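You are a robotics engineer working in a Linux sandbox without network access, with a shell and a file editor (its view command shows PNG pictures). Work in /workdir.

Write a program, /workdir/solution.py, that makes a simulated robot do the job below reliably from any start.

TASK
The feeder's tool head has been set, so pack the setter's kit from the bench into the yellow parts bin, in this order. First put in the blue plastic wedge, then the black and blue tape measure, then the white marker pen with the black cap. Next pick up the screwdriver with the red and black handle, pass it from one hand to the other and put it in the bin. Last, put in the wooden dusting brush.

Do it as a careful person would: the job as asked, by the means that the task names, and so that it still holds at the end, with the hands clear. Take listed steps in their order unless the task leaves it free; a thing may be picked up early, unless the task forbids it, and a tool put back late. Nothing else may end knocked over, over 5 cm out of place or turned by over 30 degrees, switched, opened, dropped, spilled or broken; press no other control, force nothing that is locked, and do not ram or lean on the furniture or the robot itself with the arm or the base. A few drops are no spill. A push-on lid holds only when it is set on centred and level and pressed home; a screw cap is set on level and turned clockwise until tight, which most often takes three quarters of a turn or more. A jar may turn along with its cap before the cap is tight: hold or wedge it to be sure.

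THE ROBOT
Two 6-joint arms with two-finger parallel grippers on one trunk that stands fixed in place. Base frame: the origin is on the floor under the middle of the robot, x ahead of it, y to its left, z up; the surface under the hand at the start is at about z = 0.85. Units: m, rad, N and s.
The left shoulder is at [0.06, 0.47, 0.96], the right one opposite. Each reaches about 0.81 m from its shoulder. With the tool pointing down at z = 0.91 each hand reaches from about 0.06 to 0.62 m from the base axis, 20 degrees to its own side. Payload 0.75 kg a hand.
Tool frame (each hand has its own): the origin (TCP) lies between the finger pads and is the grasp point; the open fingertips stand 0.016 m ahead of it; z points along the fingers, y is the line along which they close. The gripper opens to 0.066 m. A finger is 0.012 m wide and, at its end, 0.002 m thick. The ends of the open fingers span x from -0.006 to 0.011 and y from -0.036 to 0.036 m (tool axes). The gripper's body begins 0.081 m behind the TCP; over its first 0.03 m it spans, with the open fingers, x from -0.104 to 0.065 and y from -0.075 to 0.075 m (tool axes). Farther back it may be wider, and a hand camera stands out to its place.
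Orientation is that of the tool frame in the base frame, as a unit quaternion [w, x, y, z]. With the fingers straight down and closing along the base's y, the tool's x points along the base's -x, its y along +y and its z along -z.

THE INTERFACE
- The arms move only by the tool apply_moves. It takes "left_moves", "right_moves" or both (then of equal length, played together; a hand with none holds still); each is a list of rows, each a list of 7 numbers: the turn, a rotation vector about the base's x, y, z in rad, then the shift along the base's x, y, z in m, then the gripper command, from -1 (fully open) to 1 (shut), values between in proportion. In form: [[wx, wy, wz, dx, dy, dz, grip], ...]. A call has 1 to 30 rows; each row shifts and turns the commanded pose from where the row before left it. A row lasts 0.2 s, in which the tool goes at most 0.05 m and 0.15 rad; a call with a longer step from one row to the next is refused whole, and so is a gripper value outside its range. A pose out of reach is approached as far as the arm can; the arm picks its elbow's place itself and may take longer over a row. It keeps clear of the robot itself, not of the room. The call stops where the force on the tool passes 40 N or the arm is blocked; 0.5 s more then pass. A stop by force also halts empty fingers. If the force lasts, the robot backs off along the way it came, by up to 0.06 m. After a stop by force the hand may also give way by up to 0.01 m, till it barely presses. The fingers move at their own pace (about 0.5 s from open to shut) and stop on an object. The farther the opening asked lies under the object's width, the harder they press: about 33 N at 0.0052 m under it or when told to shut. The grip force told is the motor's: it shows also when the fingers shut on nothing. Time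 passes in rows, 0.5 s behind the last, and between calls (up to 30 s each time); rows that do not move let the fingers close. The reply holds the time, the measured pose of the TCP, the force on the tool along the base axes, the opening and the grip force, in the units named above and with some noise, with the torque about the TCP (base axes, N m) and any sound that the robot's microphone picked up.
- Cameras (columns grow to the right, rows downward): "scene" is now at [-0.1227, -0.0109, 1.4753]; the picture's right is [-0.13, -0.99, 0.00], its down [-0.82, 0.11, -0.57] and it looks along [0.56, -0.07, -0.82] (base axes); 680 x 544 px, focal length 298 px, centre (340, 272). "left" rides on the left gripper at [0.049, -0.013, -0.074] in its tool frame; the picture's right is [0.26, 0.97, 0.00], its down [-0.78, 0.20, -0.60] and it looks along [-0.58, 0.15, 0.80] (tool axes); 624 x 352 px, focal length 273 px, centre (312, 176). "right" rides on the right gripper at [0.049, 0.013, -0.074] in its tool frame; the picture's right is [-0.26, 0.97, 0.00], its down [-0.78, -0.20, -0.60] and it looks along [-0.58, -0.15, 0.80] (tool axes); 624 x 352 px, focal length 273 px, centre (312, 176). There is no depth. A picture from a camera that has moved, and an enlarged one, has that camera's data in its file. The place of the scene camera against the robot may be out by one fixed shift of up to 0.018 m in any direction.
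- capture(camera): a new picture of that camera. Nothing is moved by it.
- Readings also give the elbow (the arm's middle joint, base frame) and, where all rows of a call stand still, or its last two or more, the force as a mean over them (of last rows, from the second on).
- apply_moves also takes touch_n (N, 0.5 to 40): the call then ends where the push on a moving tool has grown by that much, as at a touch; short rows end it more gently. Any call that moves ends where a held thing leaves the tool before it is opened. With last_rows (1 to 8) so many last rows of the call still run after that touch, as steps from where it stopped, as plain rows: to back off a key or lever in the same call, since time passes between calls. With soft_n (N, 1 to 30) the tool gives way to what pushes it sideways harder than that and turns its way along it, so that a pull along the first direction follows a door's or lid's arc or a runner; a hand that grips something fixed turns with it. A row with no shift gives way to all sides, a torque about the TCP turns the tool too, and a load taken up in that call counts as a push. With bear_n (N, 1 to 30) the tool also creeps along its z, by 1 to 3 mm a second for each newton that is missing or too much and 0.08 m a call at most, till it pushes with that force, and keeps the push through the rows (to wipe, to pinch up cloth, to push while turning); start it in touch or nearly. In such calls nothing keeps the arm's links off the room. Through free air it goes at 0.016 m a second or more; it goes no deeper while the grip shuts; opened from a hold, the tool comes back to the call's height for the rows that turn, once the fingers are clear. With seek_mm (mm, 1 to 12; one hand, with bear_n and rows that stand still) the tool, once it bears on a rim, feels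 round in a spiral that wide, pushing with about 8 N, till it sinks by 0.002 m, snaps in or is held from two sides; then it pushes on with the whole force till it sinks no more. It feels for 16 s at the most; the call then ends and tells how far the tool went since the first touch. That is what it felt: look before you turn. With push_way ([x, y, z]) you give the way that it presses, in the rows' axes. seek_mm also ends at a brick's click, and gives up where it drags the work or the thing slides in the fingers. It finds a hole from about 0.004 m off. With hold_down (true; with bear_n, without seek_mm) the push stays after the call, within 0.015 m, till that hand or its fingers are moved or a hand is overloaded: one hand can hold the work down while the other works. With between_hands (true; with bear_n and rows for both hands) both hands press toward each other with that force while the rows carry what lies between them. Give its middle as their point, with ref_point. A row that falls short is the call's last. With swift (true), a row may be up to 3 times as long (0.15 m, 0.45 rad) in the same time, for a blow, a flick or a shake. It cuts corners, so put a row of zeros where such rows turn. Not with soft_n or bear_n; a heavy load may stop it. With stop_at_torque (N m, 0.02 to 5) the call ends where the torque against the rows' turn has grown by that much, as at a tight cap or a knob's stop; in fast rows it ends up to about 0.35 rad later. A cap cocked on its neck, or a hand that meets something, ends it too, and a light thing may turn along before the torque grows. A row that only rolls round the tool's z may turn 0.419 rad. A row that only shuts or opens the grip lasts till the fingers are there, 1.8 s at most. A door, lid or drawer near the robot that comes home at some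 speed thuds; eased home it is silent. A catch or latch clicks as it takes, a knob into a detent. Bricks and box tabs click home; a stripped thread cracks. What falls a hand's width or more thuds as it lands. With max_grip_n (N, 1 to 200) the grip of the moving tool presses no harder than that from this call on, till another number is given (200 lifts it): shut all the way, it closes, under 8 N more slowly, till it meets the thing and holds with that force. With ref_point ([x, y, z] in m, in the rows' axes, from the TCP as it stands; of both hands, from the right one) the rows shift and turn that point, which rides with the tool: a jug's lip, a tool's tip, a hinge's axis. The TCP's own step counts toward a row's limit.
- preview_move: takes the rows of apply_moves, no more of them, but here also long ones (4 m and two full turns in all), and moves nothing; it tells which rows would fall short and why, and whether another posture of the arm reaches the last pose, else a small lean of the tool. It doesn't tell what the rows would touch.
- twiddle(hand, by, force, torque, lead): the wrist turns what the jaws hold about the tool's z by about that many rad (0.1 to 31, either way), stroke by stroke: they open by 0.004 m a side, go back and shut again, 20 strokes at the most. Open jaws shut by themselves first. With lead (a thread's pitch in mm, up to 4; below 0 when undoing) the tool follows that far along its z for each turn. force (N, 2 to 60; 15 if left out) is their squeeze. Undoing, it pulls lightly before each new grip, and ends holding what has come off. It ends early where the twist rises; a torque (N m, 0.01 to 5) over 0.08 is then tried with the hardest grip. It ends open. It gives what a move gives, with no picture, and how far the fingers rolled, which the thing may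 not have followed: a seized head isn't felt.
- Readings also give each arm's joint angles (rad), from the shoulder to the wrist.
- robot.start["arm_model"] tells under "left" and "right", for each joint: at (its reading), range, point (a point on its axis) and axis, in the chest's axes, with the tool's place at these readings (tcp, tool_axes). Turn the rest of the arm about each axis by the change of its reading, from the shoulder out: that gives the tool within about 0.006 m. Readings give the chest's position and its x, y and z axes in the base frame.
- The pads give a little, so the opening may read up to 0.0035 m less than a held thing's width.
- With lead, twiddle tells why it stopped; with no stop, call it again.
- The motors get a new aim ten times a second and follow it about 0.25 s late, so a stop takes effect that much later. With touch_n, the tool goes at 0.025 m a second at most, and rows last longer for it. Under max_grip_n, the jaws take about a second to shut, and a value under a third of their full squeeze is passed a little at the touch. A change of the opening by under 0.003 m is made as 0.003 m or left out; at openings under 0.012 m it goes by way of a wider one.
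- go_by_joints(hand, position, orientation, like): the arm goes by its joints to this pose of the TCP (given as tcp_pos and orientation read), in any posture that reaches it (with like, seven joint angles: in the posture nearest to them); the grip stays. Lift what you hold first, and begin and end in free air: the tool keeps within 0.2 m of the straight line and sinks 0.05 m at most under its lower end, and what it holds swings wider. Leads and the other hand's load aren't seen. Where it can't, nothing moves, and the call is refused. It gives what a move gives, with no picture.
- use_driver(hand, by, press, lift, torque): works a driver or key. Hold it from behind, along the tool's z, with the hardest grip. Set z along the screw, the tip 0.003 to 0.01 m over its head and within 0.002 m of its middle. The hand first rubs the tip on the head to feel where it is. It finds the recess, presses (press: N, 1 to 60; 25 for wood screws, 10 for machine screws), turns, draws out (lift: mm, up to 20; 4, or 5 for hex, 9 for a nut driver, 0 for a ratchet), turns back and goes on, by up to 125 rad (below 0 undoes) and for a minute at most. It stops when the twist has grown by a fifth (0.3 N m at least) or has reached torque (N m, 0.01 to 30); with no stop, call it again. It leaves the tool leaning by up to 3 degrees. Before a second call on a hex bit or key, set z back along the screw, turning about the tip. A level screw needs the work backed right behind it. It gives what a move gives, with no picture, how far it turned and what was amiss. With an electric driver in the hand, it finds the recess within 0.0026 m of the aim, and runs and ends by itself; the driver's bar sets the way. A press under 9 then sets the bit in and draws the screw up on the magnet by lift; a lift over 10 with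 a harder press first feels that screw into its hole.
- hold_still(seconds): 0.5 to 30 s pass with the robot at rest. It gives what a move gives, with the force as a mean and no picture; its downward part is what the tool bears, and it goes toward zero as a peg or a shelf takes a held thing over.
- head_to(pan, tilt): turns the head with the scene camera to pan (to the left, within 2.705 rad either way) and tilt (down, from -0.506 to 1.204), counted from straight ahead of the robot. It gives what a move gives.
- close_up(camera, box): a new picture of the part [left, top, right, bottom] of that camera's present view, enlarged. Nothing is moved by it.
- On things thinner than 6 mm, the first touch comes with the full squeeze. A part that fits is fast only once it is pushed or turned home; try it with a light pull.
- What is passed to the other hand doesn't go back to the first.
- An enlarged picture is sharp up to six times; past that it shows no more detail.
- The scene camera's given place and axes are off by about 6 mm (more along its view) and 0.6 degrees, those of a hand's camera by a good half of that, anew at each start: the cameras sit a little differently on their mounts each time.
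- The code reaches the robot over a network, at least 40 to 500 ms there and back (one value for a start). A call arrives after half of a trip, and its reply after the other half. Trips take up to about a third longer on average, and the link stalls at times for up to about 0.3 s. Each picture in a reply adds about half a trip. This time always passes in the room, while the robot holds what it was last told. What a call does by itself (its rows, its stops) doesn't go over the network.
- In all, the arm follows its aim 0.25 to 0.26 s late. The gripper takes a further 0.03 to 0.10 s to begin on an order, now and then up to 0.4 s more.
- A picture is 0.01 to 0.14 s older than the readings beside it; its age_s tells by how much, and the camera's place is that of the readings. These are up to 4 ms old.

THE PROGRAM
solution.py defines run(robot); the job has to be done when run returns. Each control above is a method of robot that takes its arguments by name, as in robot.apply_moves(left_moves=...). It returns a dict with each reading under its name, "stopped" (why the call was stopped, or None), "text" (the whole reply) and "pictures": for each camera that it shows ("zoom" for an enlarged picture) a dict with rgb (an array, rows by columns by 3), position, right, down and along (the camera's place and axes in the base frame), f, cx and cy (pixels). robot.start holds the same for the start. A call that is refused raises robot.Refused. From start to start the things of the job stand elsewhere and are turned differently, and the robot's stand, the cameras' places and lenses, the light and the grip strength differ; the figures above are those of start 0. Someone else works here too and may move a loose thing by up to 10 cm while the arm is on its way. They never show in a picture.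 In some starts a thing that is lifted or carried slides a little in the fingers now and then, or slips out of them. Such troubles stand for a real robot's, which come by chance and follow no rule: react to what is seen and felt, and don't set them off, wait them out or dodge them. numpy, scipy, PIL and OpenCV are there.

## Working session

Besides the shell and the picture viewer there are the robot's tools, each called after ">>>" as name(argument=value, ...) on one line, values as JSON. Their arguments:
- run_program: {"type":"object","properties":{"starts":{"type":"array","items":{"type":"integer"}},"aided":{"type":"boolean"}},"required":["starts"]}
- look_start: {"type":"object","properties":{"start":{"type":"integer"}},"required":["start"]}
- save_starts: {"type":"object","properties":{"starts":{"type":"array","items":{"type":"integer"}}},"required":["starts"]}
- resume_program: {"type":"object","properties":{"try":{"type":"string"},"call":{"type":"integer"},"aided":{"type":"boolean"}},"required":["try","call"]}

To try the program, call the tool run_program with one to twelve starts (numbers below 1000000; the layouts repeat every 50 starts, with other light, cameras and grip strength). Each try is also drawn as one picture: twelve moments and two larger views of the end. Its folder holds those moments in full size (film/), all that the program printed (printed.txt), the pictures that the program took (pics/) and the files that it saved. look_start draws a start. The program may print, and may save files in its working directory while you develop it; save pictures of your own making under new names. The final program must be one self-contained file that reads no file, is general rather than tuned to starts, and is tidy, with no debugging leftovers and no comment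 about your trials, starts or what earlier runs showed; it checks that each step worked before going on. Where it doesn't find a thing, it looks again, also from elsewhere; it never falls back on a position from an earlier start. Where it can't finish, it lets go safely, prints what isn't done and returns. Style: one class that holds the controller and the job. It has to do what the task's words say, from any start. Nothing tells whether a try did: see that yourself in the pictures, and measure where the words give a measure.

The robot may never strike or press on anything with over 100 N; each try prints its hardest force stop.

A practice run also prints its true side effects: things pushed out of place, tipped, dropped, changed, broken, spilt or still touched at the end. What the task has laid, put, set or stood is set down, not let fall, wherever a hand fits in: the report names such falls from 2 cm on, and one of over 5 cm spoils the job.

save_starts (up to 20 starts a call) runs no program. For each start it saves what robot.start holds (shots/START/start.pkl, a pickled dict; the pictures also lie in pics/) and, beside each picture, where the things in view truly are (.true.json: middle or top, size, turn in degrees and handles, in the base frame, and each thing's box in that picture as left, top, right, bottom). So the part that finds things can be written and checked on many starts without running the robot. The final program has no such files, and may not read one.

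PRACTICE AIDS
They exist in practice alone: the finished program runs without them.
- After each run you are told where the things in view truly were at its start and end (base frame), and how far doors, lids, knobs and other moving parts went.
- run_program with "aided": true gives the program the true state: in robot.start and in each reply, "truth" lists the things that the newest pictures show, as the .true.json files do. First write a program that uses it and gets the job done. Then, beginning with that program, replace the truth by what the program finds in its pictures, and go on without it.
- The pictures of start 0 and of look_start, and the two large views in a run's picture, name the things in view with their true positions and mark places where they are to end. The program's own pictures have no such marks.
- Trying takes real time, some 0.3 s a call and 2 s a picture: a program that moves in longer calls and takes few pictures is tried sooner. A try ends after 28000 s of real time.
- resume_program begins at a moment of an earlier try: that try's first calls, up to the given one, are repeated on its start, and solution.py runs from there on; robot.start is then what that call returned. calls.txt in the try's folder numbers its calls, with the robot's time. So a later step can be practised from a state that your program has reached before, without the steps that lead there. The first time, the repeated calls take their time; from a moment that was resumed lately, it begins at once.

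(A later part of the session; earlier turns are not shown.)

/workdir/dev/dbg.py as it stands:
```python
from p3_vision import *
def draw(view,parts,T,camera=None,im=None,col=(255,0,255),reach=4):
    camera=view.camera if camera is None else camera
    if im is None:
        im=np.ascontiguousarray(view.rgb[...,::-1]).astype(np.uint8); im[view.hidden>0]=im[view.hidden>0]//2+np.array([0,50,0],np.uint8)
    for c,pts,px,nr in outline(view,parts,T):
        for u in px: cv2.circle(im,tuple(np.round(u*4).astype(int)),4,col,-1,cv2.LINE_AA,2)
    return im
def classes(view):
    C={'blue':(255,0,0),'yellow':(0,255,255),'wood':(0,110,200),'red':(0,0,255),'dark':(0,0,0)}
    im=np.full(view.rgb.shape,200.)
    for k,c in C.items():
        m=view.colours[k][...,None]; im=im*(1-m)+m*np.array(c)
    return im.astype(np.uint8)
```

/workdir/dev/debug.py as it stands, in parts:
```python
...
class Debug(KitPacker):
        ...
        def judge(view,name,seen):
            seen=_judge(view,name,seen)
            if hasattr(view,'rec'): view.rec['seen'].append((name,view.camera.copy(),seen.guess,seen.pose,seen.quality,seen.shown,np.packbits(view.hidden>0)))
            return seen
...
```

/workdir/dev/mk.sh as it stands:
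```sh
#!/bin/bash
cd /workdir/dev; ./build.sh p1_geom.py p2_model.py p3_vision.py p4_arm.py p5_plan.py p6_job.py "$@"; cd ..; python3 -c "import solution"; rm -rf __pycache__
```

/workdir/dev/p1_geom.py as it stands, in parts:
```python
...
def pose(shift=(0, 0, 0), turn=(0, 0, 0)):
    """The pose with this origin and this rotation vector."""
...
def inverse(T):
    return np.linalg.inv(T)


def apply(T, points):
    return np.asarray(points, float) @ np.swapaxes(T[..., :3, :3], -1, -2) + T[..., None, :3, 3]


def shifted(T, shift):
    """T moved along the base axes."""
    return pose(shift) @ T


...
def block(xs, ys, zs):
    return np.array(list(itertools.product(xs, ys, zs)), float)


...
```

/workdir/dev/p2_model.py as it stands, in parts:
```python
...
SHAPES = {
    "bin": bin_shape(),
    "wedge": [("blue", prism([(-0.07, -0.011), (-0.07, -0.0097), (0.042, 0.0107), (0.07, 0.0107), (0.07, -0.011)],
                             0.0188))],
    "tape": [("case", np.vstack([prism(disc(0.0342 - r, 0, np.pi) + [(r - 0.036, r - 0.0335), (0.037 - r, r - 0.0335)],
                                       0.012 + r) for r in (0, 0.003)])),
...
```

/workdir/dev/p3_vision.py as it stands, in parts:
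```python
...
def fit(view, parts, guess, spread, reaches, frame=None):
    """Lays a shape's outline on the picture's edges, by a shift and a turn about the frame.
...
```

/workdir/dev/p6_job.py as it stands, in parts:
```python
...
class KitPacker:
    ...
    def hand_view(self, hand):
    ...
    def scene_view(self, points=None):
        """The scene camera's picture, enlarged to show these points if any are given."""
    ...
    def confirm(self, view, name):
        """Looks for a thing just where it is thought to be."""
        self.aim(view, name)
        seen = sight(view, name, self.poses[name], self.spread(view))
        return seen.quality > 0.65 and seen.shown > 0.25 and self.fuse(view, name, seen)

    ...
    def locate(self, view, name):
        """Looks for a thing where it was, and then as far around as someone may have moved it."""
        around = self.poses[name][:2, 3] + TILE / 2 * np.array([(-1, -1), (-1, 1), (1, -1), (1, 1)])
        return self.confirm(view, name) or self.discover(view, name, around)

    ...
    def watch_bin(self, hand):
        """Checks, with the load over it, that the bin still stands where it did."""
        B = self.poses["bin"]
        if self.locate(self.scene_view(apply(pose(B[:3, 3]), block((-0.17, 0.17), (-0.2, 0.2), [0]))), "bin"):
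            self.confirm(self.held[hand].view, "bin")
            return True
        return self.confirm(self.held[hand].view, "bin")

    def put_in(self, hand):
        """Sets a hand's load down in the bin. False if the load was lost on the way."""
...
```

```bash
cd /workdir; head -c 29000 dev/p6_job.py
```

```text
from p5_plan import *
#---8<---


# ---------------------------------------------------------------- the job

KIT = {"wedge": "blue wedge", "tape": "tape measure", "marker": "marker pen", "screwdriver": "screwdriver",
       "brush": "dusting brush"}
OTHER = {"left": "right", "right": "left"}
PARKED = {hand: pose([0.25, SHOULDER[hand][1], 1.16]) @ DOWN for hand in OTHER}
SAFE_HEIGHT = BIN_RIM + 0.035
HANDLE_ENDS = [(-0.064, -0.054), (-0.024, -0.014)]      # the two places where the screwdriver is held for the pass
BENCH_TILES = np.array([(x, y) for x in np.arange(0.24, 0.8, TILE) for y in np.arange(-0.64, 0.65, TILE)])

# What is estimated: each arm's joint offsets, the scene camera's shift and turn, each thing's x, y and heading.
SLOTS = {"left": slice(0, 6), "right": slice(6, 12), "scene": slice(12, 18),
         **{name: slice(18 + 3 * i, 21 + 3 * i) for i, name in enumerate(SHAPES)}}
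JOINT_DOUBT, JOINT_DRIFT = np.radians([0.8, 0.9, 0.9, 2.2, 2.2, 2.2]), np.radians([0.08, 0.12, 0.12, 0.25, 0.25, 0.25])
SCENE_DOUBT, PLACE_DOUBT = np.array([0.011, 0.011, 0.013, 0.01, 0.01, 0.01]), np.array([0.05, 0.05, 0.3])
SIGHT_DOUBT = np.array([0.001, 0.001, 0.001, 0.005, 0.005, 0.005])


class KitPacker:
    """Packs the setter's kit into the parts bin."""

    def __init__(self, robot):
        self.robot, self.readings = robot, robot.start
        self.rng = np.random.default_rng(0)
        self.gaps = dict.fromkeys(OTHER, FULL_GAP)      # the openings last asked for
        self.commands = {}                              # the joint angles last asked for
        self.held = dict.fromkeys(OTHER)                # for each hand, the name and the hold of what it carries
        self.poses = {}                                 # the bin, and the things that lie on the bench
        self.packed = {}                                # the things in the bin, with their poses in its frame
        self.taker = None                               # the hand that the screwdriver has been passed to
        self.errors = np.zeros(18)
        self.covariance = np.diag(np.concatenate([JOINT_DOUBT, JOINT_DOUBT, SCENE_DOUBT] + [PLACE_DOUBT] * 6) ** 2)
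        self.given_mounts = {hand: inverse(self.reported(hand)) @ camera_pose(robot.start["pictures"][hand])
                             for hand in OTHER}
        self.mounts, self.mount_match = dict(self.given_mounts), dict.fromkeys(OTHER, 0.7)
        self.practised = set()                          # the hands whose cameras have seen the bin
        self.scene = None                               # the scene camera's whole view

    # ------------------------------------------------------------ moving

    def reported(self, hand):
        w, x, y, z = self.readings[hand + "_orientation"]
        return pose(self.readings[hand + "_tcp_pos"], Rotation.from_quat([x, y, z, w]).as_rotvec())

    def joints(self, hand):
        return joints_for(hand, self.reported(hand)) + self.errors[SLOTS[hand]]

    def tool(self, hand):
        """Where the tool truly is."""
        return forward(hand, self.joints(hand))

    def gap(self, hand):
        return self.readings[hand + "_finger_gap"]

    def holding(self, hand):
        return self.held[hand] is not None and self.gap(hand) > 0.003

    def outer_points(self, hand):
        """The hand and what it carries, as points in the tool frame."""
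        points, held = hand_cloud(self.gap(hand)), self.held[hand]
        return np.vstack([points, apply(held.hold, CLOUDS[held.name])]) if held else points

    def send(self, hand, rows):
        """Plays rows of turns and shifts. False if they were stopped or fell short."""
        grip = 1 - 2 * self.gaps[hand] / FULL_GAP
        moves = [[float(value) for value in (*row, grip)] for row in rows]
        self.readings = self.robot.apply_moves(**{hand + "_moves": moves})
        return self.readings["stopped"] is None and "out of reach" not in self.readings["text"]

    def open_to(self, hand, gap):
        """Sets the fingers' opening; 0 grips."""
        self.gaps[hand] = min(gap, FULL_GAP)
        for _ in range(4):
            before = self.gap(hand)
            self.send(hand, np.zeros((3, 6)))
            if min(abs(self.gap(hand) - before), abs(self.gap(hand) - self.gaps[hand])) < 0.002:
                break

    def reset_command(self, hand):
        """Makes the pose that the arm is told to hold a known one: the pose that it is in."""
        self.commands[hand] = joints_for(hand, self.reported(hand))
        self.readings = self.robot.go_by_joints(hand=hand, position=self.readings[hand + "_tcp_pos"],
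                                                orientation=self.readings[hand + "_orientation"],
                                                like=self.readings[hand + "_joint angles"])

    def follow(self, hand, path):
        """Moves through these true poses, each joint's command leading it by what it lags. False if it was stopped."""
        joints = np.vstack([self.joints(hand), joints_for(hand, np.asarray(path))]) - self.errors[SLOTS[hand]]
        ways = np.clip(np.diff(joints, axis=0) / 0.003, -1, 1)
        commands = np.vstack([self.commands[hand], joints + lead(hand, joints, np.vstack([ways[0], ways]))])
        poses = paced(hand, commands)
        self.commands[hand] = commands[-1]
        for first in range(0, len(poses) - 1, 30):
            part = poses[first:first + 31]
            rows = np.hstack([turn_between(part[:-1], part[1:]), np.diff(part[:, :3, 3], axis=0)])
            if not self.send(hand, rows):
                self.reset_command(hand)
                return False
        return True

    def pressing(self, hand):
        """Whether the tool stays further above its command than friction could hold it."""
        return (self.reported(hand) - forward(hand, self.commands[hand]))[2, 3] > 0.006

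    def settle(self, hand, goal, tolerance=0.002):
        """Works off what the soft joints leave of a move."""
        aim = goal
        for _ in range(3):
            if distance(self.tool(hand), goal) < tolerance or self.pressing(hand):
                break
            aim = shifted(aim, np.clip(0.6 * (goal - self.tool(hand))[:3, 3], -0.003, 0.003))
            self.follow(hand, [within_reach(hand, aim, FULL_REACH)])

    def ease_to(self, hand, goal):
        """Goes straight to a pose in short stages, and stops where the tool is held back. Returns what is left."""
        stages = line(hand, self.tool(hand), goal, 0.005)
        for stage in np.vstack([stages[-4::-3][::-1], stages[-3:]]):
            if not self.follow(hand, [stage]) or self.pressing(hand) or distance(self.tool(hand), stage) > 0.02:
                break
        else:
            self.settle(hand, goal)
        return distance(self.tool(hand), goal)

    def aloft(self, hand, T):
        """T raised till the hand and its load would pass over the bin."""
        for _ in range(3):
            lack = np.maximum(SAFE_HEIGHT - apply(T, self.outer_points(hand))[..., 2].min(-1), 0)
            T = within_reach(hand, shifted(T, np.multiply.outer(lack, UP)))
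        return T

    def rise(self, hand):
        now = self.tool(hand)
        return self.follow(hand, line(hand, now, self.aloft(hand, shifted(now, 0.01 * UP)), 0.015))

    def travel(self, hand, goal, clearance=0.03):
        """Goes to a pose in free air, over whatever stands in the way. False if the load was lost or it is stuck."""
        heights = relief(self.poses.items(), 0.7 * clearance)
        for _ in range(3):
            now = self.tool(hand)
            path = forward(hand, np.linspace(self.joints(hand), joints_for(hand, goal), 24))
            if headroom(heights, path, self.outer_points(hand)).min() < clearance:
                first, last = self.aloft(hand, now), self.aloft(hand, goal)
                across = forward(hand, np.linspace(joints_for(hand, first), joints_for(hand, last), 24))
                path = np.vstack([line(hand, now, first, 0.015), self.aloft(hand, across), line(hand, last, goal, 0.015)])
            arrived = self.follow(hand, path)
            if self.held[hand] and not self.holding(hand):
                return False
            if arrived:
                return True
        return False

    def park(self, hand):
        if distance(self.tool(hand), PARKED[hand]) > 0.04:
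            self.travel(hand, PARKED[hand])

    # ------------------------------------------------------------ seeing

    def camera(self, view, errors):
        """Where a view was truly taken from, given these errors."""
        own = errors[..., SLOTS[view.source]]
        if view.source == "scene":
            return view.given @ pose(own[..., :3], own[..., 3:])
        return forward(view.source, view.joints + own) @ self.mounts[view.source]

    def hand_view(self, hand):
        view = make_view(self.robot.capture(camera=hand)["pictures"][hand])
        view.source, view.joints = hand, joints_for(hand, view.camera @ inverse(self.given_mounts[hand]))
        if self.mount_match[hand] < 0.95 and self.gap(hand) > FULL_GAP - 0.002:
            self.measure_mount(view)
        view.camera = self.mounts[hand]
        for _, points in finger_shape(self.gap(hand), whole=True):
            paint(view.blind, project(view, points))
        view.blind = cv2.dilate(view.blind, np.ones((9, 9), np.uint8))
        self.covariance[SLOTS[hand], SLOTS[hand]] += np.diag(JOINT_DRIFT ** 2)
        return view

    def measure_mount(self, view):
        """Finds how a hand's camera sits, from the open fingers in its picture."""
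        hand = view.source
        view.camera, view.hidden = self.given_mounts[hand], np.ones_like(view.blind)
        view.hidden[:-72, 70:-70] = 0
        seen = fit(view, finger_shape(self.gap(hand)), np.eye(4), [0.002, 0.002, 0.004] + [0.003] * 3,
                   (24, 14, 8, 5, 4), frame=view.camera)
        if seen.matched > self.mount_match[hand]:
            self.mounts[hand], self.mount_match[hand] = inverse(seen.pose) @ view.camera, seen.matched

    def scene_view(self, points=None):
        """The scene camera's picture, enlarged to show these points if any are given."""
        if points is None:
            picture = self.robot.capture(camera="scene")["pictures"]["scene"]
        else:
            pixels, size = project(self.scene, points), np.array(self.scene.blind.shape[::-1])
            half = size / 2 * np.clip((np.ptp(pixels, axis=0) / size).max(), 0.25, 1)
            middle = np.clip((pixels.min(0) + pixels.max(0)) / 2, half, size - half)
            box = [int(edge) for edge in (*(middle - half), *(middle + half))]
            picture = self.robot.close_up(camera="scene", box=box)["pictures"]["zoom"]
        view = make_view(picture)
        view.source, view.given = "scene", view.camera
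        view.camera = self.camera(view, self.errors)
        for hand in OTHER:
            for points in arm_solids(hand, self.joints(hand), self.gap(hand)):
                paint(view.blind, project(view, points))
        view.blind &= cv2.dilate((view.colours["dark"] > 0.1).astype(np.uint8), np.ones((7, 7), np.uint8))
        return view

    def aim(self, view, name):
        """Readies a view for a look at one thing: whatever else is known in it counts as hidden."""
        view.camera, view.hidden = self.camera(view, self.errors), view.blind.copy()
        others = list(self.poses.items())
        others += [(held.name, self.tool(hand) @ held.hold) for hand, held in self.held.items() if held]
        carried = [held.name for held in self.held.values() if held]
        for other, T in others:
            in_front = name != "bin" and name not in carried or other in carried
            if other != name and in_front:
                middle = corners(SHAPES[other]).mean(0)
                paint(view.hidden, project(view, apply(T, middle + (corners(SHAPES[other]) - middle) * 1.06)))

    def apparent(self, view, name, guess, change):
        """How a thing would appear moved from the guess (shift and turn), were the estimate changed like this."""
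        own = change[..., SLOTS[name]]
        P = pivot(shifted(self.poses[name], own * [1, 1, 0]), own * UP)
        seen = view.camera @ inverse(self.camera(view, self.errors + change[..., :18])) @ P
        return np.hstack([(seen - guess)[..., :3, 3], turn_between(guess, seen)])

    def fuse(self, view, name, seen):
        """Improves the whole estimate by a sighting, unless the two contradict each other."""
        change = np.zeros(len(self.covariance))
        steps = np.vstack([change, 1e-4 * np.eye(len(change))])
        for _ in range(2):
            values = self.apparent(view, name, seen.guess, change + steps)
            jacobian = (values[1:] - values[0]).T / 1e-4
            miss = seen.reading - values[0] + jacobian @ change
            doubt = jacobian @ self.covariance @ jacobian.T + 4 * seen.covariance + np.diag(SIGHT_DOUBT ** 2)
            gain = self.covariance @ jacobian.T @ np.linalg.inv(doubt)
            change = gain @ miss
        seen.surprise = miss @ np.linalg.solve(doubt, miss)
        if seen.surprise > 30:
            return False
        self.covariance = self.covariance - gain @ doubt @ gain.T
        self.errors = self.errors + change[:18]
        for other, P in self.poses.items():
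            self.poses[other] = pivot(shifted(P, change[SLOTS[other]] * [1, 1, 0]), change[SLOTS[other]] * UP)
        return True

    def accept(self, view, name, seen):
        """Takes a sighting in; if it isn't where the thing was thought to be, the thing has been moved."""
        if name in self.poses and self.fuse(view, name, seen):
            return True
        before = dict(self.poses), self.covariance.copy()
        self.poses[name] = seen.guess
        self.covariance[SLOTS[name], :] = self.covariance[:, SLOTS[name]] = 0
        self.covariance[SLOTS[name], SLOTS[name]] = np.diag(PLACE_DOUBT ** 2)
        if self.fuse(view, name, seen):
            return True
        self.poses, self.covariance = before
        return False

    def spread(self, view):
        """How far a thing may appear shifted and turned from where it is looked for."""
        own = np.diag(self.covariance)[SLOTS[view.source]]
        lean = 0.02 + np.sqrt(own[3:].mean())
        return np.array([0.012, 0.012, 0.2 * lean, lean, lean, 0.12])

    def confirm(self, view, name):
        """Looks for a thing just where it is thought to be."""
        self.aim(view, name)
        seen = sight(view, name, self.poses[name], self.spread(view))
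        return seen.quality > 0.65 and seen.shown > 0.25 and self.fuse(view, name, seen)

    def discover(self, view, name, places):
        """Looks for a thing around these places, lying in any way."""
        self.aim(view, name)
        rests = resting_poses(name)
        seen = search(view, name, rests[:1], places, self.spread(view))
        if len(rests) > 1 and (seen is None or seen.quality < 0.7):
            seen = search(view, name, rests, places, self.spread(view))
        return seen is not None and seen.quality > 0.58 and seen.shown > 0.3 and self.accept(view, name, seen)

    def locate(self, view, name):
        """Looks for a thing where it was, and then as far around as someone may have moved it."""
        around = self.poses[name][:2, 3] + TILE / 2 * np.array([(-1, -1), (-1, 1), (1, -1), (1, 1)])
        return self.confirm(view, name) or self.discover(view, name, around)

    def take_stock(self, view, *apart_from):
        """Uses whichever known things a view shows to improve the estimate."""
        for name in list(self.poses):
            if name not in apart_from:
                self.confirm(view, name)

    def survey(self, names):
        """Looks over both halves of the bench, with the arms out of the way, for things not yet found."""
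        for hand in OTHER:
            self.park(hand)
        for sides in ((-0.08, 0.62), (-0.62, 0.08)):
            if any(name not in self.poses for name in names):
                view = self.scene_view(block((0.25, 0.75), sides, [BENCH]))
                places = BENCH_TILES[np.abs(BENCH_TILES[:, 1] - np.mean(sides)) < 0.42]
                self.take_stock(view)
                for name in names:
                    if name not in self.poses:
                        self.discover(view, name, places)

    def lookouts(self, hand, spot, height):
        """Poses from which a hand's camera sees a spot of the bench, from several sides."""
        away = np.arctan2(*(spot - SHOULDER[hand][:2])[::-1])
        for turn in (0.0, 0.9, -0.9):
            T = pose([*spot, BENCH + height]) @ about(2, away + turn) @ pose([-0.05, 0, 0]) @ DOWN
            T = self.aloft(hand, within_reach(hand, T))
            if strain(hand, T) < 0.01:
                yield T

    def find(self, name):
        """Looks for a thing everywhere: with the scene camera, then from above with the hands' cameras."""
        self.poses.pop(name, None)
        self.survey([name])
        spots = np.array([(x, y) for y in (0.12, -0.12, 0.36, -0.36, 0.58, -0.58) for x in (0.6, 0.36)])
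        if "bin" in self.poses:
            spots = spots[np.argsort(np.linalg.norm(spots - self.poses["bin"][:2, 3] - [0.12, 0], axis=1))]
        for spot in spots:
            if name in self.poses:
                break
            hand = "left" if spot[1] > 0 else "right"
            self.park(OTHER[hand])
            for T in itertools.islice(self.lookouts(hand, spot, 0.26), 1):
                self.travel(hand, T)
                view = self.hand_view(hand)
                self.take_stock(view)
                self.discover(view, name, BENCH_TILES[np.linalg.norm(BENCH_TILES - spot, axis=1) < 0.3])
        return name in self.poses

    def view_bin(self, hand, count):
        """Looks at the bin with an empty hand from so many sides, which also tells that arm's errors."""
        self.park(OTHER[hand])
        self.open_to(hand, FULL_GAP)
        for T in itertools.islice(self.lookouts(hand, self.poses["bin"][:2, 3], 0.26), count):
            self.travel(hand, T)
            view = self.hand_view(hand)
            if self.locate(view, "bin"):
                self.practised.add(hand)
            self.take_stock(view, "bin")

    def check_hold(self, hand):
        """Tells whether a hand still has its load, and measures how that now sits between the fingers."""
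        if not self.holding(hand):
            return False
        held, view = self.held[hand], self.hand_view(hand)
        view.hidden, best = view.blind, None
        spread = [0.008, 0.0015, 0.006, 0.03, 0.15, 0.02]
        for slide, swing in ((0, 0), (0.015, 0), (-0.015, 0), (0, 0.25), (0, -0.25), (0, 0.6), (0, -0.6)):
            guess = pose([slide, 0, 0], [0, swing, 0]) @ held.hold
            seen = judge(view, held.name, fit(view, SHAPES[held.name], guess, spread, (30, 20, 14, 9, 7, 6), np.eye(4)))
            if best is None or seen.quality > best.quality + 0.05:
                best = seen
            if best.quality > 0.8:
                break
        if best.quality > 0.5:
            held.hold = best.pose
        held.view, held.seen = view, best
        return True

    # ------------------------------------------------------------ planning

    def pit(self, name, width, margin=0.006):
        """What the planning of a placing needs to know of the bin and its contents."""
        B = self.poses["bin"]
        contents = [(other, B @ T) for other, T in self.packed.items() if other in ("wedge", "tape")]
        return Record(pose=B, heights=np.maximum(relief([("bin", B)], margin), relief(contents, 0.002)),
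                      gap=width + 0.008, lowest=resting_poses(name)[0][2, 3] + BIN_FLOOR - BENCH,
                      aside={"wedge": 0.03, "tape": 0.25}.get(name, 0), lengthwise=0.005 * (name == "wedge"))

    def plan_taking(self, hand, spans):
        """The hold on the screwdriver's handle, within one of these spans, that lets a hand set it down best."""
        pit = self.pit("screwdriver", 0.03)

        def cost(along, pitch, flip, *place):
            hold = handle_hold(along, pitch, flip)
            return placing(hand, "screwdriver", hold, pit, *place)[1] + hold_cost("screwdriver", along, pitch)

        plans = [minimise(cost, [span, (-0.7, 0.7), (-1, 1)] + PLACE_RANGES, self.rng) for span in spans]
        return min(plans, key=lambda plan: plan[1])[0][:3]

    def plan_grasp(self, hand, name, to_pass):
        """The grasp that suits the thing's place on the bench and, unless it is to be passed on, the bin."""
        P, span = self.poses[name], HOLDS[name].span
        if to_pass:
            taken = self.plan_taking(OTHER[hand], HANDLE_ENDS)[0]
            span = HANDLE_ENDS[int(taken < np.mean(span))]
            span = (span[0], span[0] + 0.002) if taken > span[0] else (span[1] - 0.002, span[1])
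        width = width_between_fingers(name, grasp_poses(name, P, np.mean(span)[None], *np.zeros((3, 1)))[1][0])
        others = relief([(other, T) for other, T in self.poses.items() if other != name], 0.008)
        bench = Record(gap=min(width + 0.028, FULL_GAP), heights=np.maximum(others, relief([(name, P)], 0.004)))
        bench.cluttered, pit = np.maximum(bench.heights, CLUTTER), self.pit(name, width)

        def cost(along, pitch, roll, flip, *place):
            G, hold = grasp_poses(name, P, along, pitch, roll, flip)
            total = grasp_cost(hand, bench, G, roll) + hold_cost(name, along, pitch)
            return total + placing(hand, name, hold, pit, *place)[1] if place else total

        best, total = minimise(cost, [span, (-0.8, 0.8), (-0.45, 0.45), (-1, 1)] + PLACE_RANGES * (not to_pass), self.rng)
        G, hold = (poses[0] for poses in grasp_poses(name, P, *best[:4, None]))
        return Record(hand=hand, cost=total, on_thing=inverse(P) @ G, hold=hold, gap=bench.gap, planned_for=P,
                      width=width_between_fingers(name, hold), possible=grasp_cost(hand, bench, G, 0) < 0.05, best=best)

    def plan_placing(self, hand, margin, near=None):
        """The tool's pose for setting its load down in the bin; near is an earlier plan to stay close to."""
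        held = self.held[hand]
        pit = self.pit(held.name, self.gap(hand) + 0.002, margin)
        ranges = PLACE_RANGES if near is None else near.best[:, None] + np.outer([0.012, 0.012, 0.15, 0.2, 0.15], [-1, 1])
        best, cost = minimise(lambda *place: placing(hand, held.name, held.hold, pit, *place)[1], ranges, self.rng,
                              rounds=60 if near is None else 25)
        goal, _, fall = placing(hand, held.name, held.hold, pit, *best[:, None])
        return Record(best=best, cost=cost, goal=goal[0], fall=fall[0], gap=pit.gap)

    def plan_pass(self, giver):
        """Where the hands meet: the giver's pose, the taker's, and the hold that the taker gets."""
        taker, hold = OTHER[giver], self.held[giver].hold
        gripped = pinched(hold)
        spans = [(low, high) for low, high in ((-0.08, gripped - 0.038), (gripped + 0.038, -0.01)) if low < high]
        new_hold = handle_hold(*self.plan_taking(taker, spans))
        rolls = np.radians(np.arange(0, 361, 10))
        room = room_between_hands(hold, new_hold, rolls)
        heights, bin_frame = relief(self.poses.items(), 0.03), inverse(self.poses["bin"])

        def meeting(x, y, z, yaw, slope, roll, between):
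            S = pose(np.stack([x, y, z], -1)) @ about(2, yaw) @ about(1, slope) @ pose([0.05, 0, 0]) @ about(0, roll)
            return {giver: S @ inverse(hold), taker: S @ about(0, between) @ inverse(new_hold)}

        def cost(x, y, z, yaw, slope, roll, between):
            poses = meeting(x, y, z, yaw, slope, roll, between)
            total = 3 * np.maximum(0.018 - np.interp(between, rolls, room), 0) + 0.02 * slope ** 2 + 0.1 * z
            for hand, T in poses.items():
                total += strain(hand, T) + strain(hand, backed(T, 0.14)) + 0.02 * np.maximum(0.3 - joint_room(hand, T), 0)
                total += 3 * np.maximum(0.04 - headroom(heights, T, BODY_CLOUD), 0)
                total += 0.1 * np.maximum(0.5 + T[..., 1, 2] * np.sign(SHOULDER[hand][1]), 0)
            total += 3 * np.maximum(0.04 - headroom(heights, poses[giver] @ hold, CLOUDS["screwdriver"]), 0)
            over_bin = (BIN_INSIDE + 0.05 - np.abs(apply(bin_frame, np.stack([x, y, z], -1))[:, :2])).min(-1)
            return total + 0.2 * np.maximum(over_bin, 0)

        ranges = [(0.3, 0.6), (-0.3, 0.3), (0.95, 1.2), (-3.2, 3.2), (-0.5, 0.5), (-3.2, 3.2), (0, 2 * np.pi)]
        best, total = minimise(cost, ranges, self.rng)
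        poses = meeting(*best)
        return Record(giver=poses[giver], on_thing=inverse(poses[giver] @ hold) @ poses[taker], cost=total, best=best)

    # ------------------------------------------------------------ handling

    def choose_grasp(self, name):
        """The best grasp of either hand, or None."""
        hands = sorted(OTHER, key=lambda hand: np.linalg.norm(self.poses[name][:3, 3] - SHOULDER[hand]))
        plans = []
        for hand in hands:
            if np.linalg.norm(self.poses[name][:3, 3] - SHOULDER[hand]) < 0.78:
                plan = self.plan_grasp(hand, name, to_pass=name == "screwdriver" and hand != self.taker)
                if plan.possible:
                    plans.append(plan)
                    if name == "screwdriver" or plan.cost < 0.06:
                        break
        return min(plans, key=lambda plan: plan.cost, default=None)

    def approach(self, name, plan):
        """Comes down over a thing with two looks at it. False if it isn't where the plan needs it."""
        hand = plan.hand
        top = apply(self.poses[name], CLOUDS[name])[:, 2].max()
        for aside, height in ((0.03, 0.1), (0.005, 0.04)):
            G = self.poses[name] @ plan.on_thing
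            T, ahead = G, np.array([-aside, 0, top + height - G[2, 3]])
            for _ in range(3):
                T = within_reach(hand, shifted(T, G[:3, 3] - apply(T, [ahead])[0]))
            room = headroom(relief(self.poses.items(), 0.012), T, hand_cloud(FULL_GAP))
            self.travel(hand, within_reach(hand, shifted(T, max(0.015 - room, 0) * UP)), clearance=height / 4)
            view = self.hand_view(hand)
            self.take_stock(view, name)
            if not self.locate(view, name):
                del self.poses[name]
                return False
            if distance(self.poses[name], plan.planned_for) > 0.02 or angle_between(self.poses[name], plan.planned_for) > 0.2:
                return False
        return True

    def pick(self, name):
        """Picks a thing up from the bench. Returns the hand that has it, or None."""
        if name not in self.poses and not self.find(name):
            raise RuntimeError(f"the {KIT[name]} is nowhere to be seen")
        plan = self.choose_grasp(name)
        if plan is None:
            raise RuntimeError(f"neither hand can get at the {KIT[name]}")
        hand = plan.hand
        self.park(OTHER[hand])
        if hand not in self.practised:
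            self.view_bin(hand, 3)
        self.open_to(hand, FULL_GAP)
        if not self.approach(name, plan):
            return None
        G = self.poses[name] @ plan.on_thing
        self.open_to(hand, plan.gap)
        self.follow(hand, [within_reach(hand, shifted(G, (self.tool(hand) - G)[2, 3] * UP), FULL_REACH)])
        if self.ease_to(hand, G) < 0.008:
            missed = (inverse(G) @ self.tool(hand))[:3, 3] * [1, 0, 1]
            self.open_to(hand, 0)
            if abs(self.gap(hand) - plan.width) < 0.009:
                self.held[hand] = Record(name=name, hold=shifted(plan.hold, -missed))
                del self.poses[name]
                self.rise(hand)
                return hand if self.check_hold(hand) else None
            self.open_to(hand, plan.gap)
        self.rise(hand)
        return None

    def pass_on(self, giver):
        """Passes the screwdriver to the other hand. Returns that hand, or None."""
        taker, held = OTHER[giver], self.held[giver]
        self.park(taker)
        if taker not in self.practised:
            self.view_bin(taker, 3)
            self.park(taker)
        self.open_to(taker, FULL_GAP)
        for _ in range(3):
            plan, planned_hold = self.plan_pass(giver), held.hold
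            if not self.travel(giver, plan.giver):
                return None
            self.settle(giver, plan.giver, 0.005)
            if not self.check_hold(giver):
                return None
            if distance(held.hold, planned_hold) > 0.012 or angle_between(held.hold, planned_hold) > 0.2:
                continue
            goal = self.tool(giver) @ held.hold @ plan.on_thing
            self.travel(taker, backed(goal, 0.14))
            self.follow(taker, [backed(goal, 0.05)])
            self.settle(taker, backed(goal, 0.05))
            goal = self.sight_offer(taker) @ plan.on_thing
            self.settle(taker, backed
```

```bash
cd /workdir; tail -c +28700 dev/p6_job.py; cat dev/debug.py; cat dev/lg.sh; cat dev/sv.py; ls runs
```

```text
al = self.tool(giver) @ held.hold @ plan.on_thing
            self.travel(taker, backed(goal, 0.14))
            self.follow(taker, [backed(goal, 0.05)])
            self.settle(taker, backed(goal, 0.05))
            goal = self.sight_offer(taker) @ plan.on_thing
            self.settle(taker, backed(goal, 0.04))
            if self.holding(giver) and self.ease_to(taker, goal) < 0.008:
                self.open_to(taker, 0)
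                if 0.02 < self.gap(taker) < 0.04:
                    self.held[taker], self.taker = Record(name=held.name, hold=inverse(plan.on_thing)), taker
                    self.held[giver] = None
                    self.open_to(giver, FULL_GAP)
                    self.follow(giver, line(giver, self.tool(giver), backed(self.tool(giver), 0.14), 0.02))
                    self.park(giver)
                    return taker if self.check_hold(taker) else None
                self.open_to(taker, FULL_GAP)
            self.follow(taker, line(taker, self.tool(taker), backed(goal, 0.14), 0.02))
            self.park(taker)
            if not self.holding(giver):
                return None
        raise RuntimeError("the screwdriver can't be passed to the other hand")

    def sight_offer(self, taker):
        """Where the taker's camera sees the thing that the other hand holds out."""
        giver = OTHER[taker]
        held, view = self.held[giver], self.hand_view(taker)
        guess = self.tool(giver) @ held.hold
        view.camera, view.hidden = self.camera(view, self.errors), view.blind
        seen = sight(view, held.name, guess, [0.005, 0.005, 0.005, 0.03, 0.03, 0.03])
        held.offer = seen
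        return seen.pose if seen.quality > 0.45 else guess

    def watch_bin(self, hand):
        """Checks, with the load over it, that the bin still stands where it did."""
        B = self.poses["bin"]
        if self.locate(self.scene_view(apply(pose(B[:3, 3]), block((-0.17, 0.17), (-0.2, 0.2), [0]))), "bin"):
            self.confirm(self.held[hand].view, "bin")
            return True
        return self.confirm(self.held[hand].view, "bin")

    def put_in(self, hand):
        """Sets a hand's load down in the bin. False if the load was lost on the way."""
        held = self.held[hand]
        for attempt in range(5):
            margin = 0.006 + 0.001 * attempt
            plan = self.plan_placing(hand, margin)
            if not self.travel(hand, self.aloft(hand, plan.goal)) or not self.check_hold(hand):
                return False
            if not self.watch_bin(hand):
                self.park(hand)
                if not self.holding(hand):
                    return False
                if not self.locate(self.scene_view(), "bin"):
                    raise RuntimeError("the bin is nowhere to be seen")
                continue
            final = self.plan_placing(hand, margin, near=plan)
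            over = self.aloft(hand, final.goal)
            if final.cost > plan.cost + 0.012 or distance(over, self.tool(hand)) > 0.05:
                continue
            self.follow(hand, [over])
            self.settle(hand, over)
            short = self.ease_to(hand, final.goal)
            if not self.holding(hand):
                return False
            if short < 0.015:
                self.let_go(hand, final.gap)
                return True
            self.rise(hand)
            if not self.check_hold(hand):
                return False
        raise RuntimeError(f"the {KIT[held.name]} doesn't go into the bin")

    def let_go(self, hand, gap):
        """Opens the fingers just enough, notes where the load has come to lie, and draws the hand out."""
        held, B = self.held[hand], self.poses["bin"]
        P = self.tool(hand) @ held.hold
        lying = pose([*P[:2, 3], BIN_FLOOR - BENCH], heading(P) * UP) @ resting_poses(held.name)[0]
        self.open_to(hand, gap)
        self.held[hand], self.packed[held.name] = None, inverse(B) @ lying
        self.rise(hand)

    def recover(self):
        """After a step that failed: forgets lost loads and lifts the hands clear."""
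        for hand in OTHER:
            if self.held[hand] and not self.holding(hand):
                self.held[hand] = None
                self.open_to(hand, FULL_GAP)

    def pack(self, name):
        for _ in range(8):
            hand = next((hand for hand in OTHER if self.held[hand]), None) or self.pick(name)
            if hand and name == "screwdriver" and hand != self.taker:
                hand = self.pass_on(hand)
            if hand and self.put_in(hand):
                self.view_bin(hand, 1)
                return
            self.recover()
        raise RuntimeError(f"the {KIT[name]} keeps getting away")

    def run(self):
        try:
            for hand in OTHER:
                self.reset_command(hand)
                self.park(hand)
            self.readings = self.robot.head_to(pan=0.0, tilt=0.85)
            self.scene = self.scene_view()
            if not self.discover(self.scene, "bin", BENCH_TILES) and not self.find("bin"):
                raise RuntimeError("the bin is nowhere to be seen")
            self.survey(["wedge", "brush", "screwdriver", "marker", "tape"])
            for name in KIT:
                self.pack(name)
        except (RuntimeError, self.robot.Refused) as trouble:
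            print(f"Stopped: {trouble}. Not packed:", ", ".join(KIT[name] for name in KIT if name not in self.packed))
        for hand in OTHER:
            self.park(hand)


def run(robot):
    KitPacker(robot).run()
from p6_job import *
#---8<---

import pickle, time, traceback
np.set_printoptions(precision=3, suppress=True, linewidth=200)
SHORT={'pile wedge':'wedge','parts bin':'bin','tape measure':'tape','marker pen':'marker','cross screwdriver':'screwdriver','dusting brush':'brush'}
def mm(v): return np.round(np.asarray(v)*1000).astype(int)
def dg(v): return np.round(np.degrees(v),1)
class Spy:
    def __init__(s,robot): s.r=robot; s.start=robot.start; s.Refused=robot.Refused; s.truth={}; s.n=0; s.pics=[]; s.log=None; s.fresh=[]
    def __getattr__(s,k):
        f=getattr(s.r,k)
        def g(**kw):
            o=f(**kw); s.n+=1
            t=o.get('truth')
            if t and o.get('pictures'):
                t=t['things'] if isinstance(t,dict) else t
                s.fresh=[SHORT[x['name']] for x in t if x['name'] in SHORT]
                s.truth.update({SHORT[x['name']]:x for x in t if x['name'] in SHORT})
            if o.get('pictures'): s.pic=list(o['pictures'].values())[0]
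            if o.get('stopped'): s.log('   stop:',o['stopped'][:90])
            for l in o.get('text','').splitlines():
                if any(w in l for w in('sound','heard','short','thud')): s.log('   text:',l[:150])
            return o
        return g
_sight,_fit,_judge=sight,fit,judge
class Debug(KitPacker):
    def __init__(s,robot):
        s.lines=[]; s.views=[]; robot.log=s.log
        super().__init__(robot)
        global judge
        def judge(view,name,seen):
            seen=_judge(view,name,seen)
            if hasattr(view,'rec'): view.rec['seen'].append((name,view.camera.copy(),seen.guess,seen.pose,seen.quality,seen.shown,np.packbits(view.hidden>0)))
            return seen
    def log(s,*a): s.lines.append('%3d %5.1f '%(s.robot.n,s.readings['t'])+' '.join(str(x) for x in a))
    def keep(s,v,tag):
        p=dict(s.robot.pic); p['rgb']=cv2.imencode('.jpg',np.ascontiguousarray(p['rgb'][...,::-1]),[1,97,cv2.IMWRITE_JPEG_SAMPLING_FACTOR,cv2.IMWRITE_JPEG_SAMPLING_FACTOR_444])[1]
        v.rec=dict(pic=p,tag=tag,n=s.robot.n,seen=[],truth=dict(s.robot.truth),camera=s.camera(v,s.errors),mount=s.mounts.get(v.source),gap={h:s.gap(h) for h in OTHER},poses=dict(s.poses),packed=dict(s.packed),held={h:(x.name,x.hold) for h,x in s.held.items() if x},tools={h:s.tool(h) for h in OTHER},blind=np.packbits(v.blind>0))
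        s.views.append(v.rec); s.log('view',len(s.views)-1,tag); return v
    def hand_view(s,h): return s.keep(super().hand_view(h),h)
    def scene_view(s,points=None): return s.keep(super().scene_view(points),'scene')
    def err(s,n):
        t=s.robot.truth.get(n)
        if not t or n not in s.poses: return ''
        return 'err %s %.1f'%(mm(s.poses[n][:2,3]-t['centre'][:2]),(np.degrees(heading(s.poses[n]))-t['yaw']+90)%180-90)
    def fuse(s,view,name,seen):
        ok=super().fuse(view,name,seen)
        s.log('  fuse',name,'q%.2f sh%.2f chi%.0f'%(seen.quality,seen.shown,seen.surprise),'' if ok else 'REJECT',s.err(name)); return ok
    def discover(s,view,name,places):
        ok=super().discover(view,name,places); s.log('  discover',name,ok); return ok
    def plan_grasp(s,h,n,to_pass):
        p=super().plan_grasp(h,n,to_pass); s.log('PLAN grasp',h,n,'c%d'%mm(p.cost),p.possible,mm(p.best[:1]),dg(p.best[1:3]),mm(p.best[4:6]),dg(p.best[6:])); return p
    def plan_placing(s,h,m,near=None):
        p=super().plan_placing(h,m,near); s.log('PLAN place',h,'c%d fall %d'%(mm(p.cost),mm(p.fall)),mm(p.best[:2]),dg(p.best[2:]),'z',mm(p.goal[2,3]),'tilt',dg(np.arccos(-p.goal[2,2]))); return p
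    def plan_pass(s,g):
        p=super().plan_pass(g); s.log('PLAN pass c%d'%mm(p.cost),p.best[:3],dg(p.best[3:]),'giver at',mm(pinched(s.held[g].hold)),'taker at',mm(pinched(inverse(p.on_thing)))); return p
    easing=False
    def follow(s,h,path):
        ok=super().follow(h,path)
        if s.easing: s.log('      stage z',mm(path[-1][2,3]),mm((s.tool(h)-path[-1])[:3,3]),dg(turn_between(path[-1],s.tool(h))),'F',s.readings[h+'_force'],'lag',mm((s.reported(h)-forward(h,s.commands[h]))[2,3]),'d',mm(stretch(h,path[-1])))
        return ok
    def ease_to(s,h,goal):
        s.easing=True; d=super().ease_to(h,goal); s.easing=False; s.log('ease',h,mm((s.tool(h)-goal)[:3,3]),dg(turn_between(goal,s.tool(h))),'F',s.readings[h+'_force']); return d
    def open_to(s,h,g):
        super().open_to(h,g)
        if g<FULL_GAP: s.log('grip',h,mm(g),'->',round(s.gap(h)*1000,1),s.readings[h+'_finger_force'])
    def check_hold(s,h):
        b=s.held[h].hold if s.held[h] else None; ok=super().check_hold(h)
        if ok:
            x=s.held[h]; D=x.seen.pose@inverse(b); s.log('hold',x.name,'q%.2f'%x.seen.quality,'moved',mm(D[:3,3]),dg(turn_between(b,x.seen.pose)),'gap',round(s.gap(h)*1000,1),s.holderr(h))
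        else: s.log('LOST',h)
        return ok
    def holderr(s,h):
        x=s.held[h]; t=s.robot.truth.get(x.name); P=s.tool(h)@x.hold
        if not t or x.name not in s.robot.fresh: return ''
        return 'ERR %s yaw %.0f slope %.0f/%s'%(mm(s.tool(h)[:3,:3].T@(P[:3,3]-t['centre'])),(np.degrees(heading(P))-t['yaw']+90)%180-90,np.degrees(np.arcsin(P[2,0])),t.get('tilt'))
    def sight_offer(s,t):
        P=super().sight_offer(t); o=s.held[OTHER[t]].offer; s.log('offer q%.2f'%o.quality,mm((o.pose-o.guess)[:3,3]),dg(turn_between(o.guess,o.pose))); return P
    def travel(s,h,goal,**k):
        ok=super().travel(h,goal,**k)
        if not ok or distance(s.tool(h),goal)>.025: s.log('TRAVEL',h,ok,mm((s.tool(h)-goal)[:3,3]))
        return ok
    def let_go(s,h,gap):
        x=s.held[h]; P=s.tool(h)@x.hold
        s.log('RELEASE',x.name,'lowest',mm(apply(P,CLOUDS[x.name])[:,2].min()-BIN_FLOOR),'middle',mm(P[2,3]-s.pit(x.name,0).lowest),'balance',mm(apply(P,[[HOLDS[x.name].balance,0,0]])[0,2]-s.pit(x.name,0).lowest))
        super().let_go(h,gap)
    def pick(s,n): s.log('PICK',n); return super().pick(n)
    def find(s,n): s.log('FIND',n); return super().find(n)
    def recover(s): s.log('RECOVER'); return super().recover()
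def run(robot):
    d=Debug(Spy(robot)); t0=time.process_time()
    try: d.run()
    except Exception: d.log(traceback.format_exc()); print(traceback.format_exc()[-600:])
    d.log('errors',dg(d.errors[:12]),mm(d.errors[12:15]),'mount',d.mount_match,'cpu',time.process_time()-t0)
    open('log.txt','w').write('\n'.join(d.lines)+'\n'); pickle.dump(d.views,open('log.pkl','wb'))
    print('packed',len(d.packed),'recover',sum('RECOVER' in l for l in d.lines),'cpu %d'%(time.process_time()-t0))
#!/bin/bash
# compact log: lg.sh run [extra grep -v pattern]
grep -v -e ' view ' -e 'discover' -e "${2:-zzzz}" /workdir/runs/$1*/log.txt -h | cut -c1-160 | sed -E 's/^ *([0-9]+) +[0-9.]+ /\1 /; s/ +stage z ([0-9]+) (\[[^]]*\]) \[[^]]*\] F \[[^,]*,[^,]*, ([^]]*)\]/ z\1 \2 F\3/; s/ +/ /g; s/\[ /[/g'
"""sv.py run idx[,idx..] [cols] [width] [c] -> tmp/a.png ; draws best sighting per name"""
import sys,pickle,glob
from dbg import *
def load_view(r):
    p=dict(r['pic']); p['rgb']=cv2.imdecode(p['rgb'],1)[...,::-1]
    v=make_view(p); v.camera=r['camera']; h,w=v.blind.shape
    v.blind=np.unpackbits(r['blind'])[:h*w].reshape(h,w); v.hidden=v.blind.copy(); v.raw=p['rgb']
    return v
def views(run): return pickle.load(open(glob.glob('/workdir/runs/%s*/log.pkl'%run)[0],'rb'))
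if __name__=='__main__':
    V=views(sys.argv[1]); idx=[int(i) for i in sys.argv[2].split(',')]
    cols=int(sys.argv[3]) if len(sys.argv)>3 else 2; W=int(sys.argv[4]) if len(sys.argv)>4 else 624
    opt=sys.argv[5] if len(sys.argv)>5 else ''
    ims=[]
    for i in idx:
        r=V[i]; v=load_view(r)
        im=classes(v) if 'c' in opt else np.ascontiguousarray(v.raw[...,::-1])
        if 'b' in opt: im=np.clip(255*(im/255.)**0.6,0,255).astype(np.uint8)
        best={}
        for s in r['seen']:
            if s[0] not in best or s[4]>best[s[0]][4]: best[s[0]]=s
        txt='%d %s '%(i,r['tag'])
        for n,s in best.items():
            if s[5]<0.1 or 'n' in opt: continue
            v.camera=s[1]; im=draw(v,SHAPES[n],s[3],im=im,col=(255,0,255) if s[4]>.58 else (0,0,255))
            if 'g' in opt: im=draw(v,SHAPES[n],s[2],im=im,col=(0,255,0))
            txt+='%s%.2f '%(n[:3],s[4])
        if 'h' in opt:
            cs,_=cv2.findContours(v.blind,cv2.RETR_LIST,cv2.CHAIN_APPROX_NONE); cv2.drawContours(im,cs,-1,(0,200,0),1)
        im=cv2.resize(im,(W,round(im.shape[0]*W/im.shape[1])),interpolation=cv2.INTER_AREA)
        cv2.putText(im,txt,(3,14),0,.45,(0,255,255),1); ims.append(im)
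    rows=[]
    for k in range(0,len(ims),cols):
        row=ims[k:k+cols]; h=max(i.shape[0] for i in row)
        row=[np.pad(i,((0,h-i.shape[0]),(0,0),(0,0))) for i in row]; row+=[row[0]*0]*(cols-len(row)); rows.append(np.hstack(row))
    cv2.imwrite('/workdir/tmp/a.png',np.vstack(rows))
002_start1
003_start1
004_start0
005_start0
005_start10
005_start12
005_start2
005_start3
005_start5
005_start7
005_start8
006_start16
007_start1
007_start4
007_start6
008_start1
009_start1
010_start1
011_start1
012_start1
012_start2
013_start1
014_start1
015_start10
015_start16
```

```bash
cd /workdir/dev; python3 - <<'EOF'
s=open('p6_job.py').read()
old=s[s.index("        held, view = self.held[hand], self.hand_view(hand)\n        view.hidden, best"):s.index("    # ------------------------------------------------------------ planning")]
new='''        held, view = self.held[hand], self.hand_view(hand)
        view.hidden, held.view = view.blind, view

        def fitted(guess, spread):
            return judge(view, held.name, fit(view, SHAPES[held.name], guess, spread, (30, 20, 14, 9, 7, 6), np.eye(4)))

        best = fitted(held.gripped, HOLD_DOUBT)
        for slide, swing in ((0, 0), (0.015, 0), (-0.015, 0), (0, 0.25), (0, -0.25), (0, 0.6), (0, -0.6)):
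            if best.quality < 0.8:
                seen = fitted(pose([slide, 0, 0], [0, swing, 0]) @ held.gripped, SLIP_DOUBT)
                if seen.quality > max(best.quality + 0.12, 0.5):
                    best, held.gripped = seen, seen.pose
        if best.quality > 0.4:
            held.hold = best.pose
        held.seen = best
        return True

'''
s=s.replace(old,new)
s=s.replace("SIGHT_DOUBT = np.array([0.001, 0.001, 0.001, 0.005, 0.005, 0.005])\n","SIGHT_DOUBT = np.array([0.001, 0.001, 0.001, 0.005, 0.005, 0.005])\nHOLD_DOUBT, SLIP_DOUBT = [0.003, 0.001, 0.0015, 0.015, 0.05, 0.015], [0.008, 0.001, 0.005, 0.02, 0.15, 0.02]\n")
s=s.replace("self.held[hand] = Record(name=name, hold=shifted(plan.hold, -missed))","self.take_up(hand, name, shifted(plan.hold, -missed))")
s=s.replace("""                    self.held[taker], self.taker = Record(name=held.name, hold=inverse(plan.on_thing)), taker
                    self.held[giver] = None
""","""                    self.take_up(taker, held.name, inverse(plan.on_thing))
                    self.held[giver], self.taker = None, taker
""")
s=s.replace('''    def choose_grasp(self, name):''','''    def take_up(self, hand, name, hold):
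        """Notes a hand's load: how it was gripped, and how it was last seen to sit."""
        self.held[hand] = Record(name=name, gripped=hold, hold=hold)

    def choose_grasp(self, name):''')
old=s[s.index("    def watch_bin(self, hand):"):s.index("    def put_in(self, hand):")]
new='''    def watch_bin(self, hand):
        """Checks, with the load over it, that the bin still stands where it did."""
        around = apply(pose(self.poses["bin"][:3, 3]), block((-0.17, 0.17), (-0.2, 0.2), [0]))
        views = self.scene_view(around), self.held[hand].view
        return any([self.confirm(view, "bin") for view in views]) or any(self.locate(view, "bin") for view in views)

'''
s=s.replace(old,new)
open('p6_job.py','w').write(s)
EOF
./mk.sh debug.py
```

```text
(no output)
```

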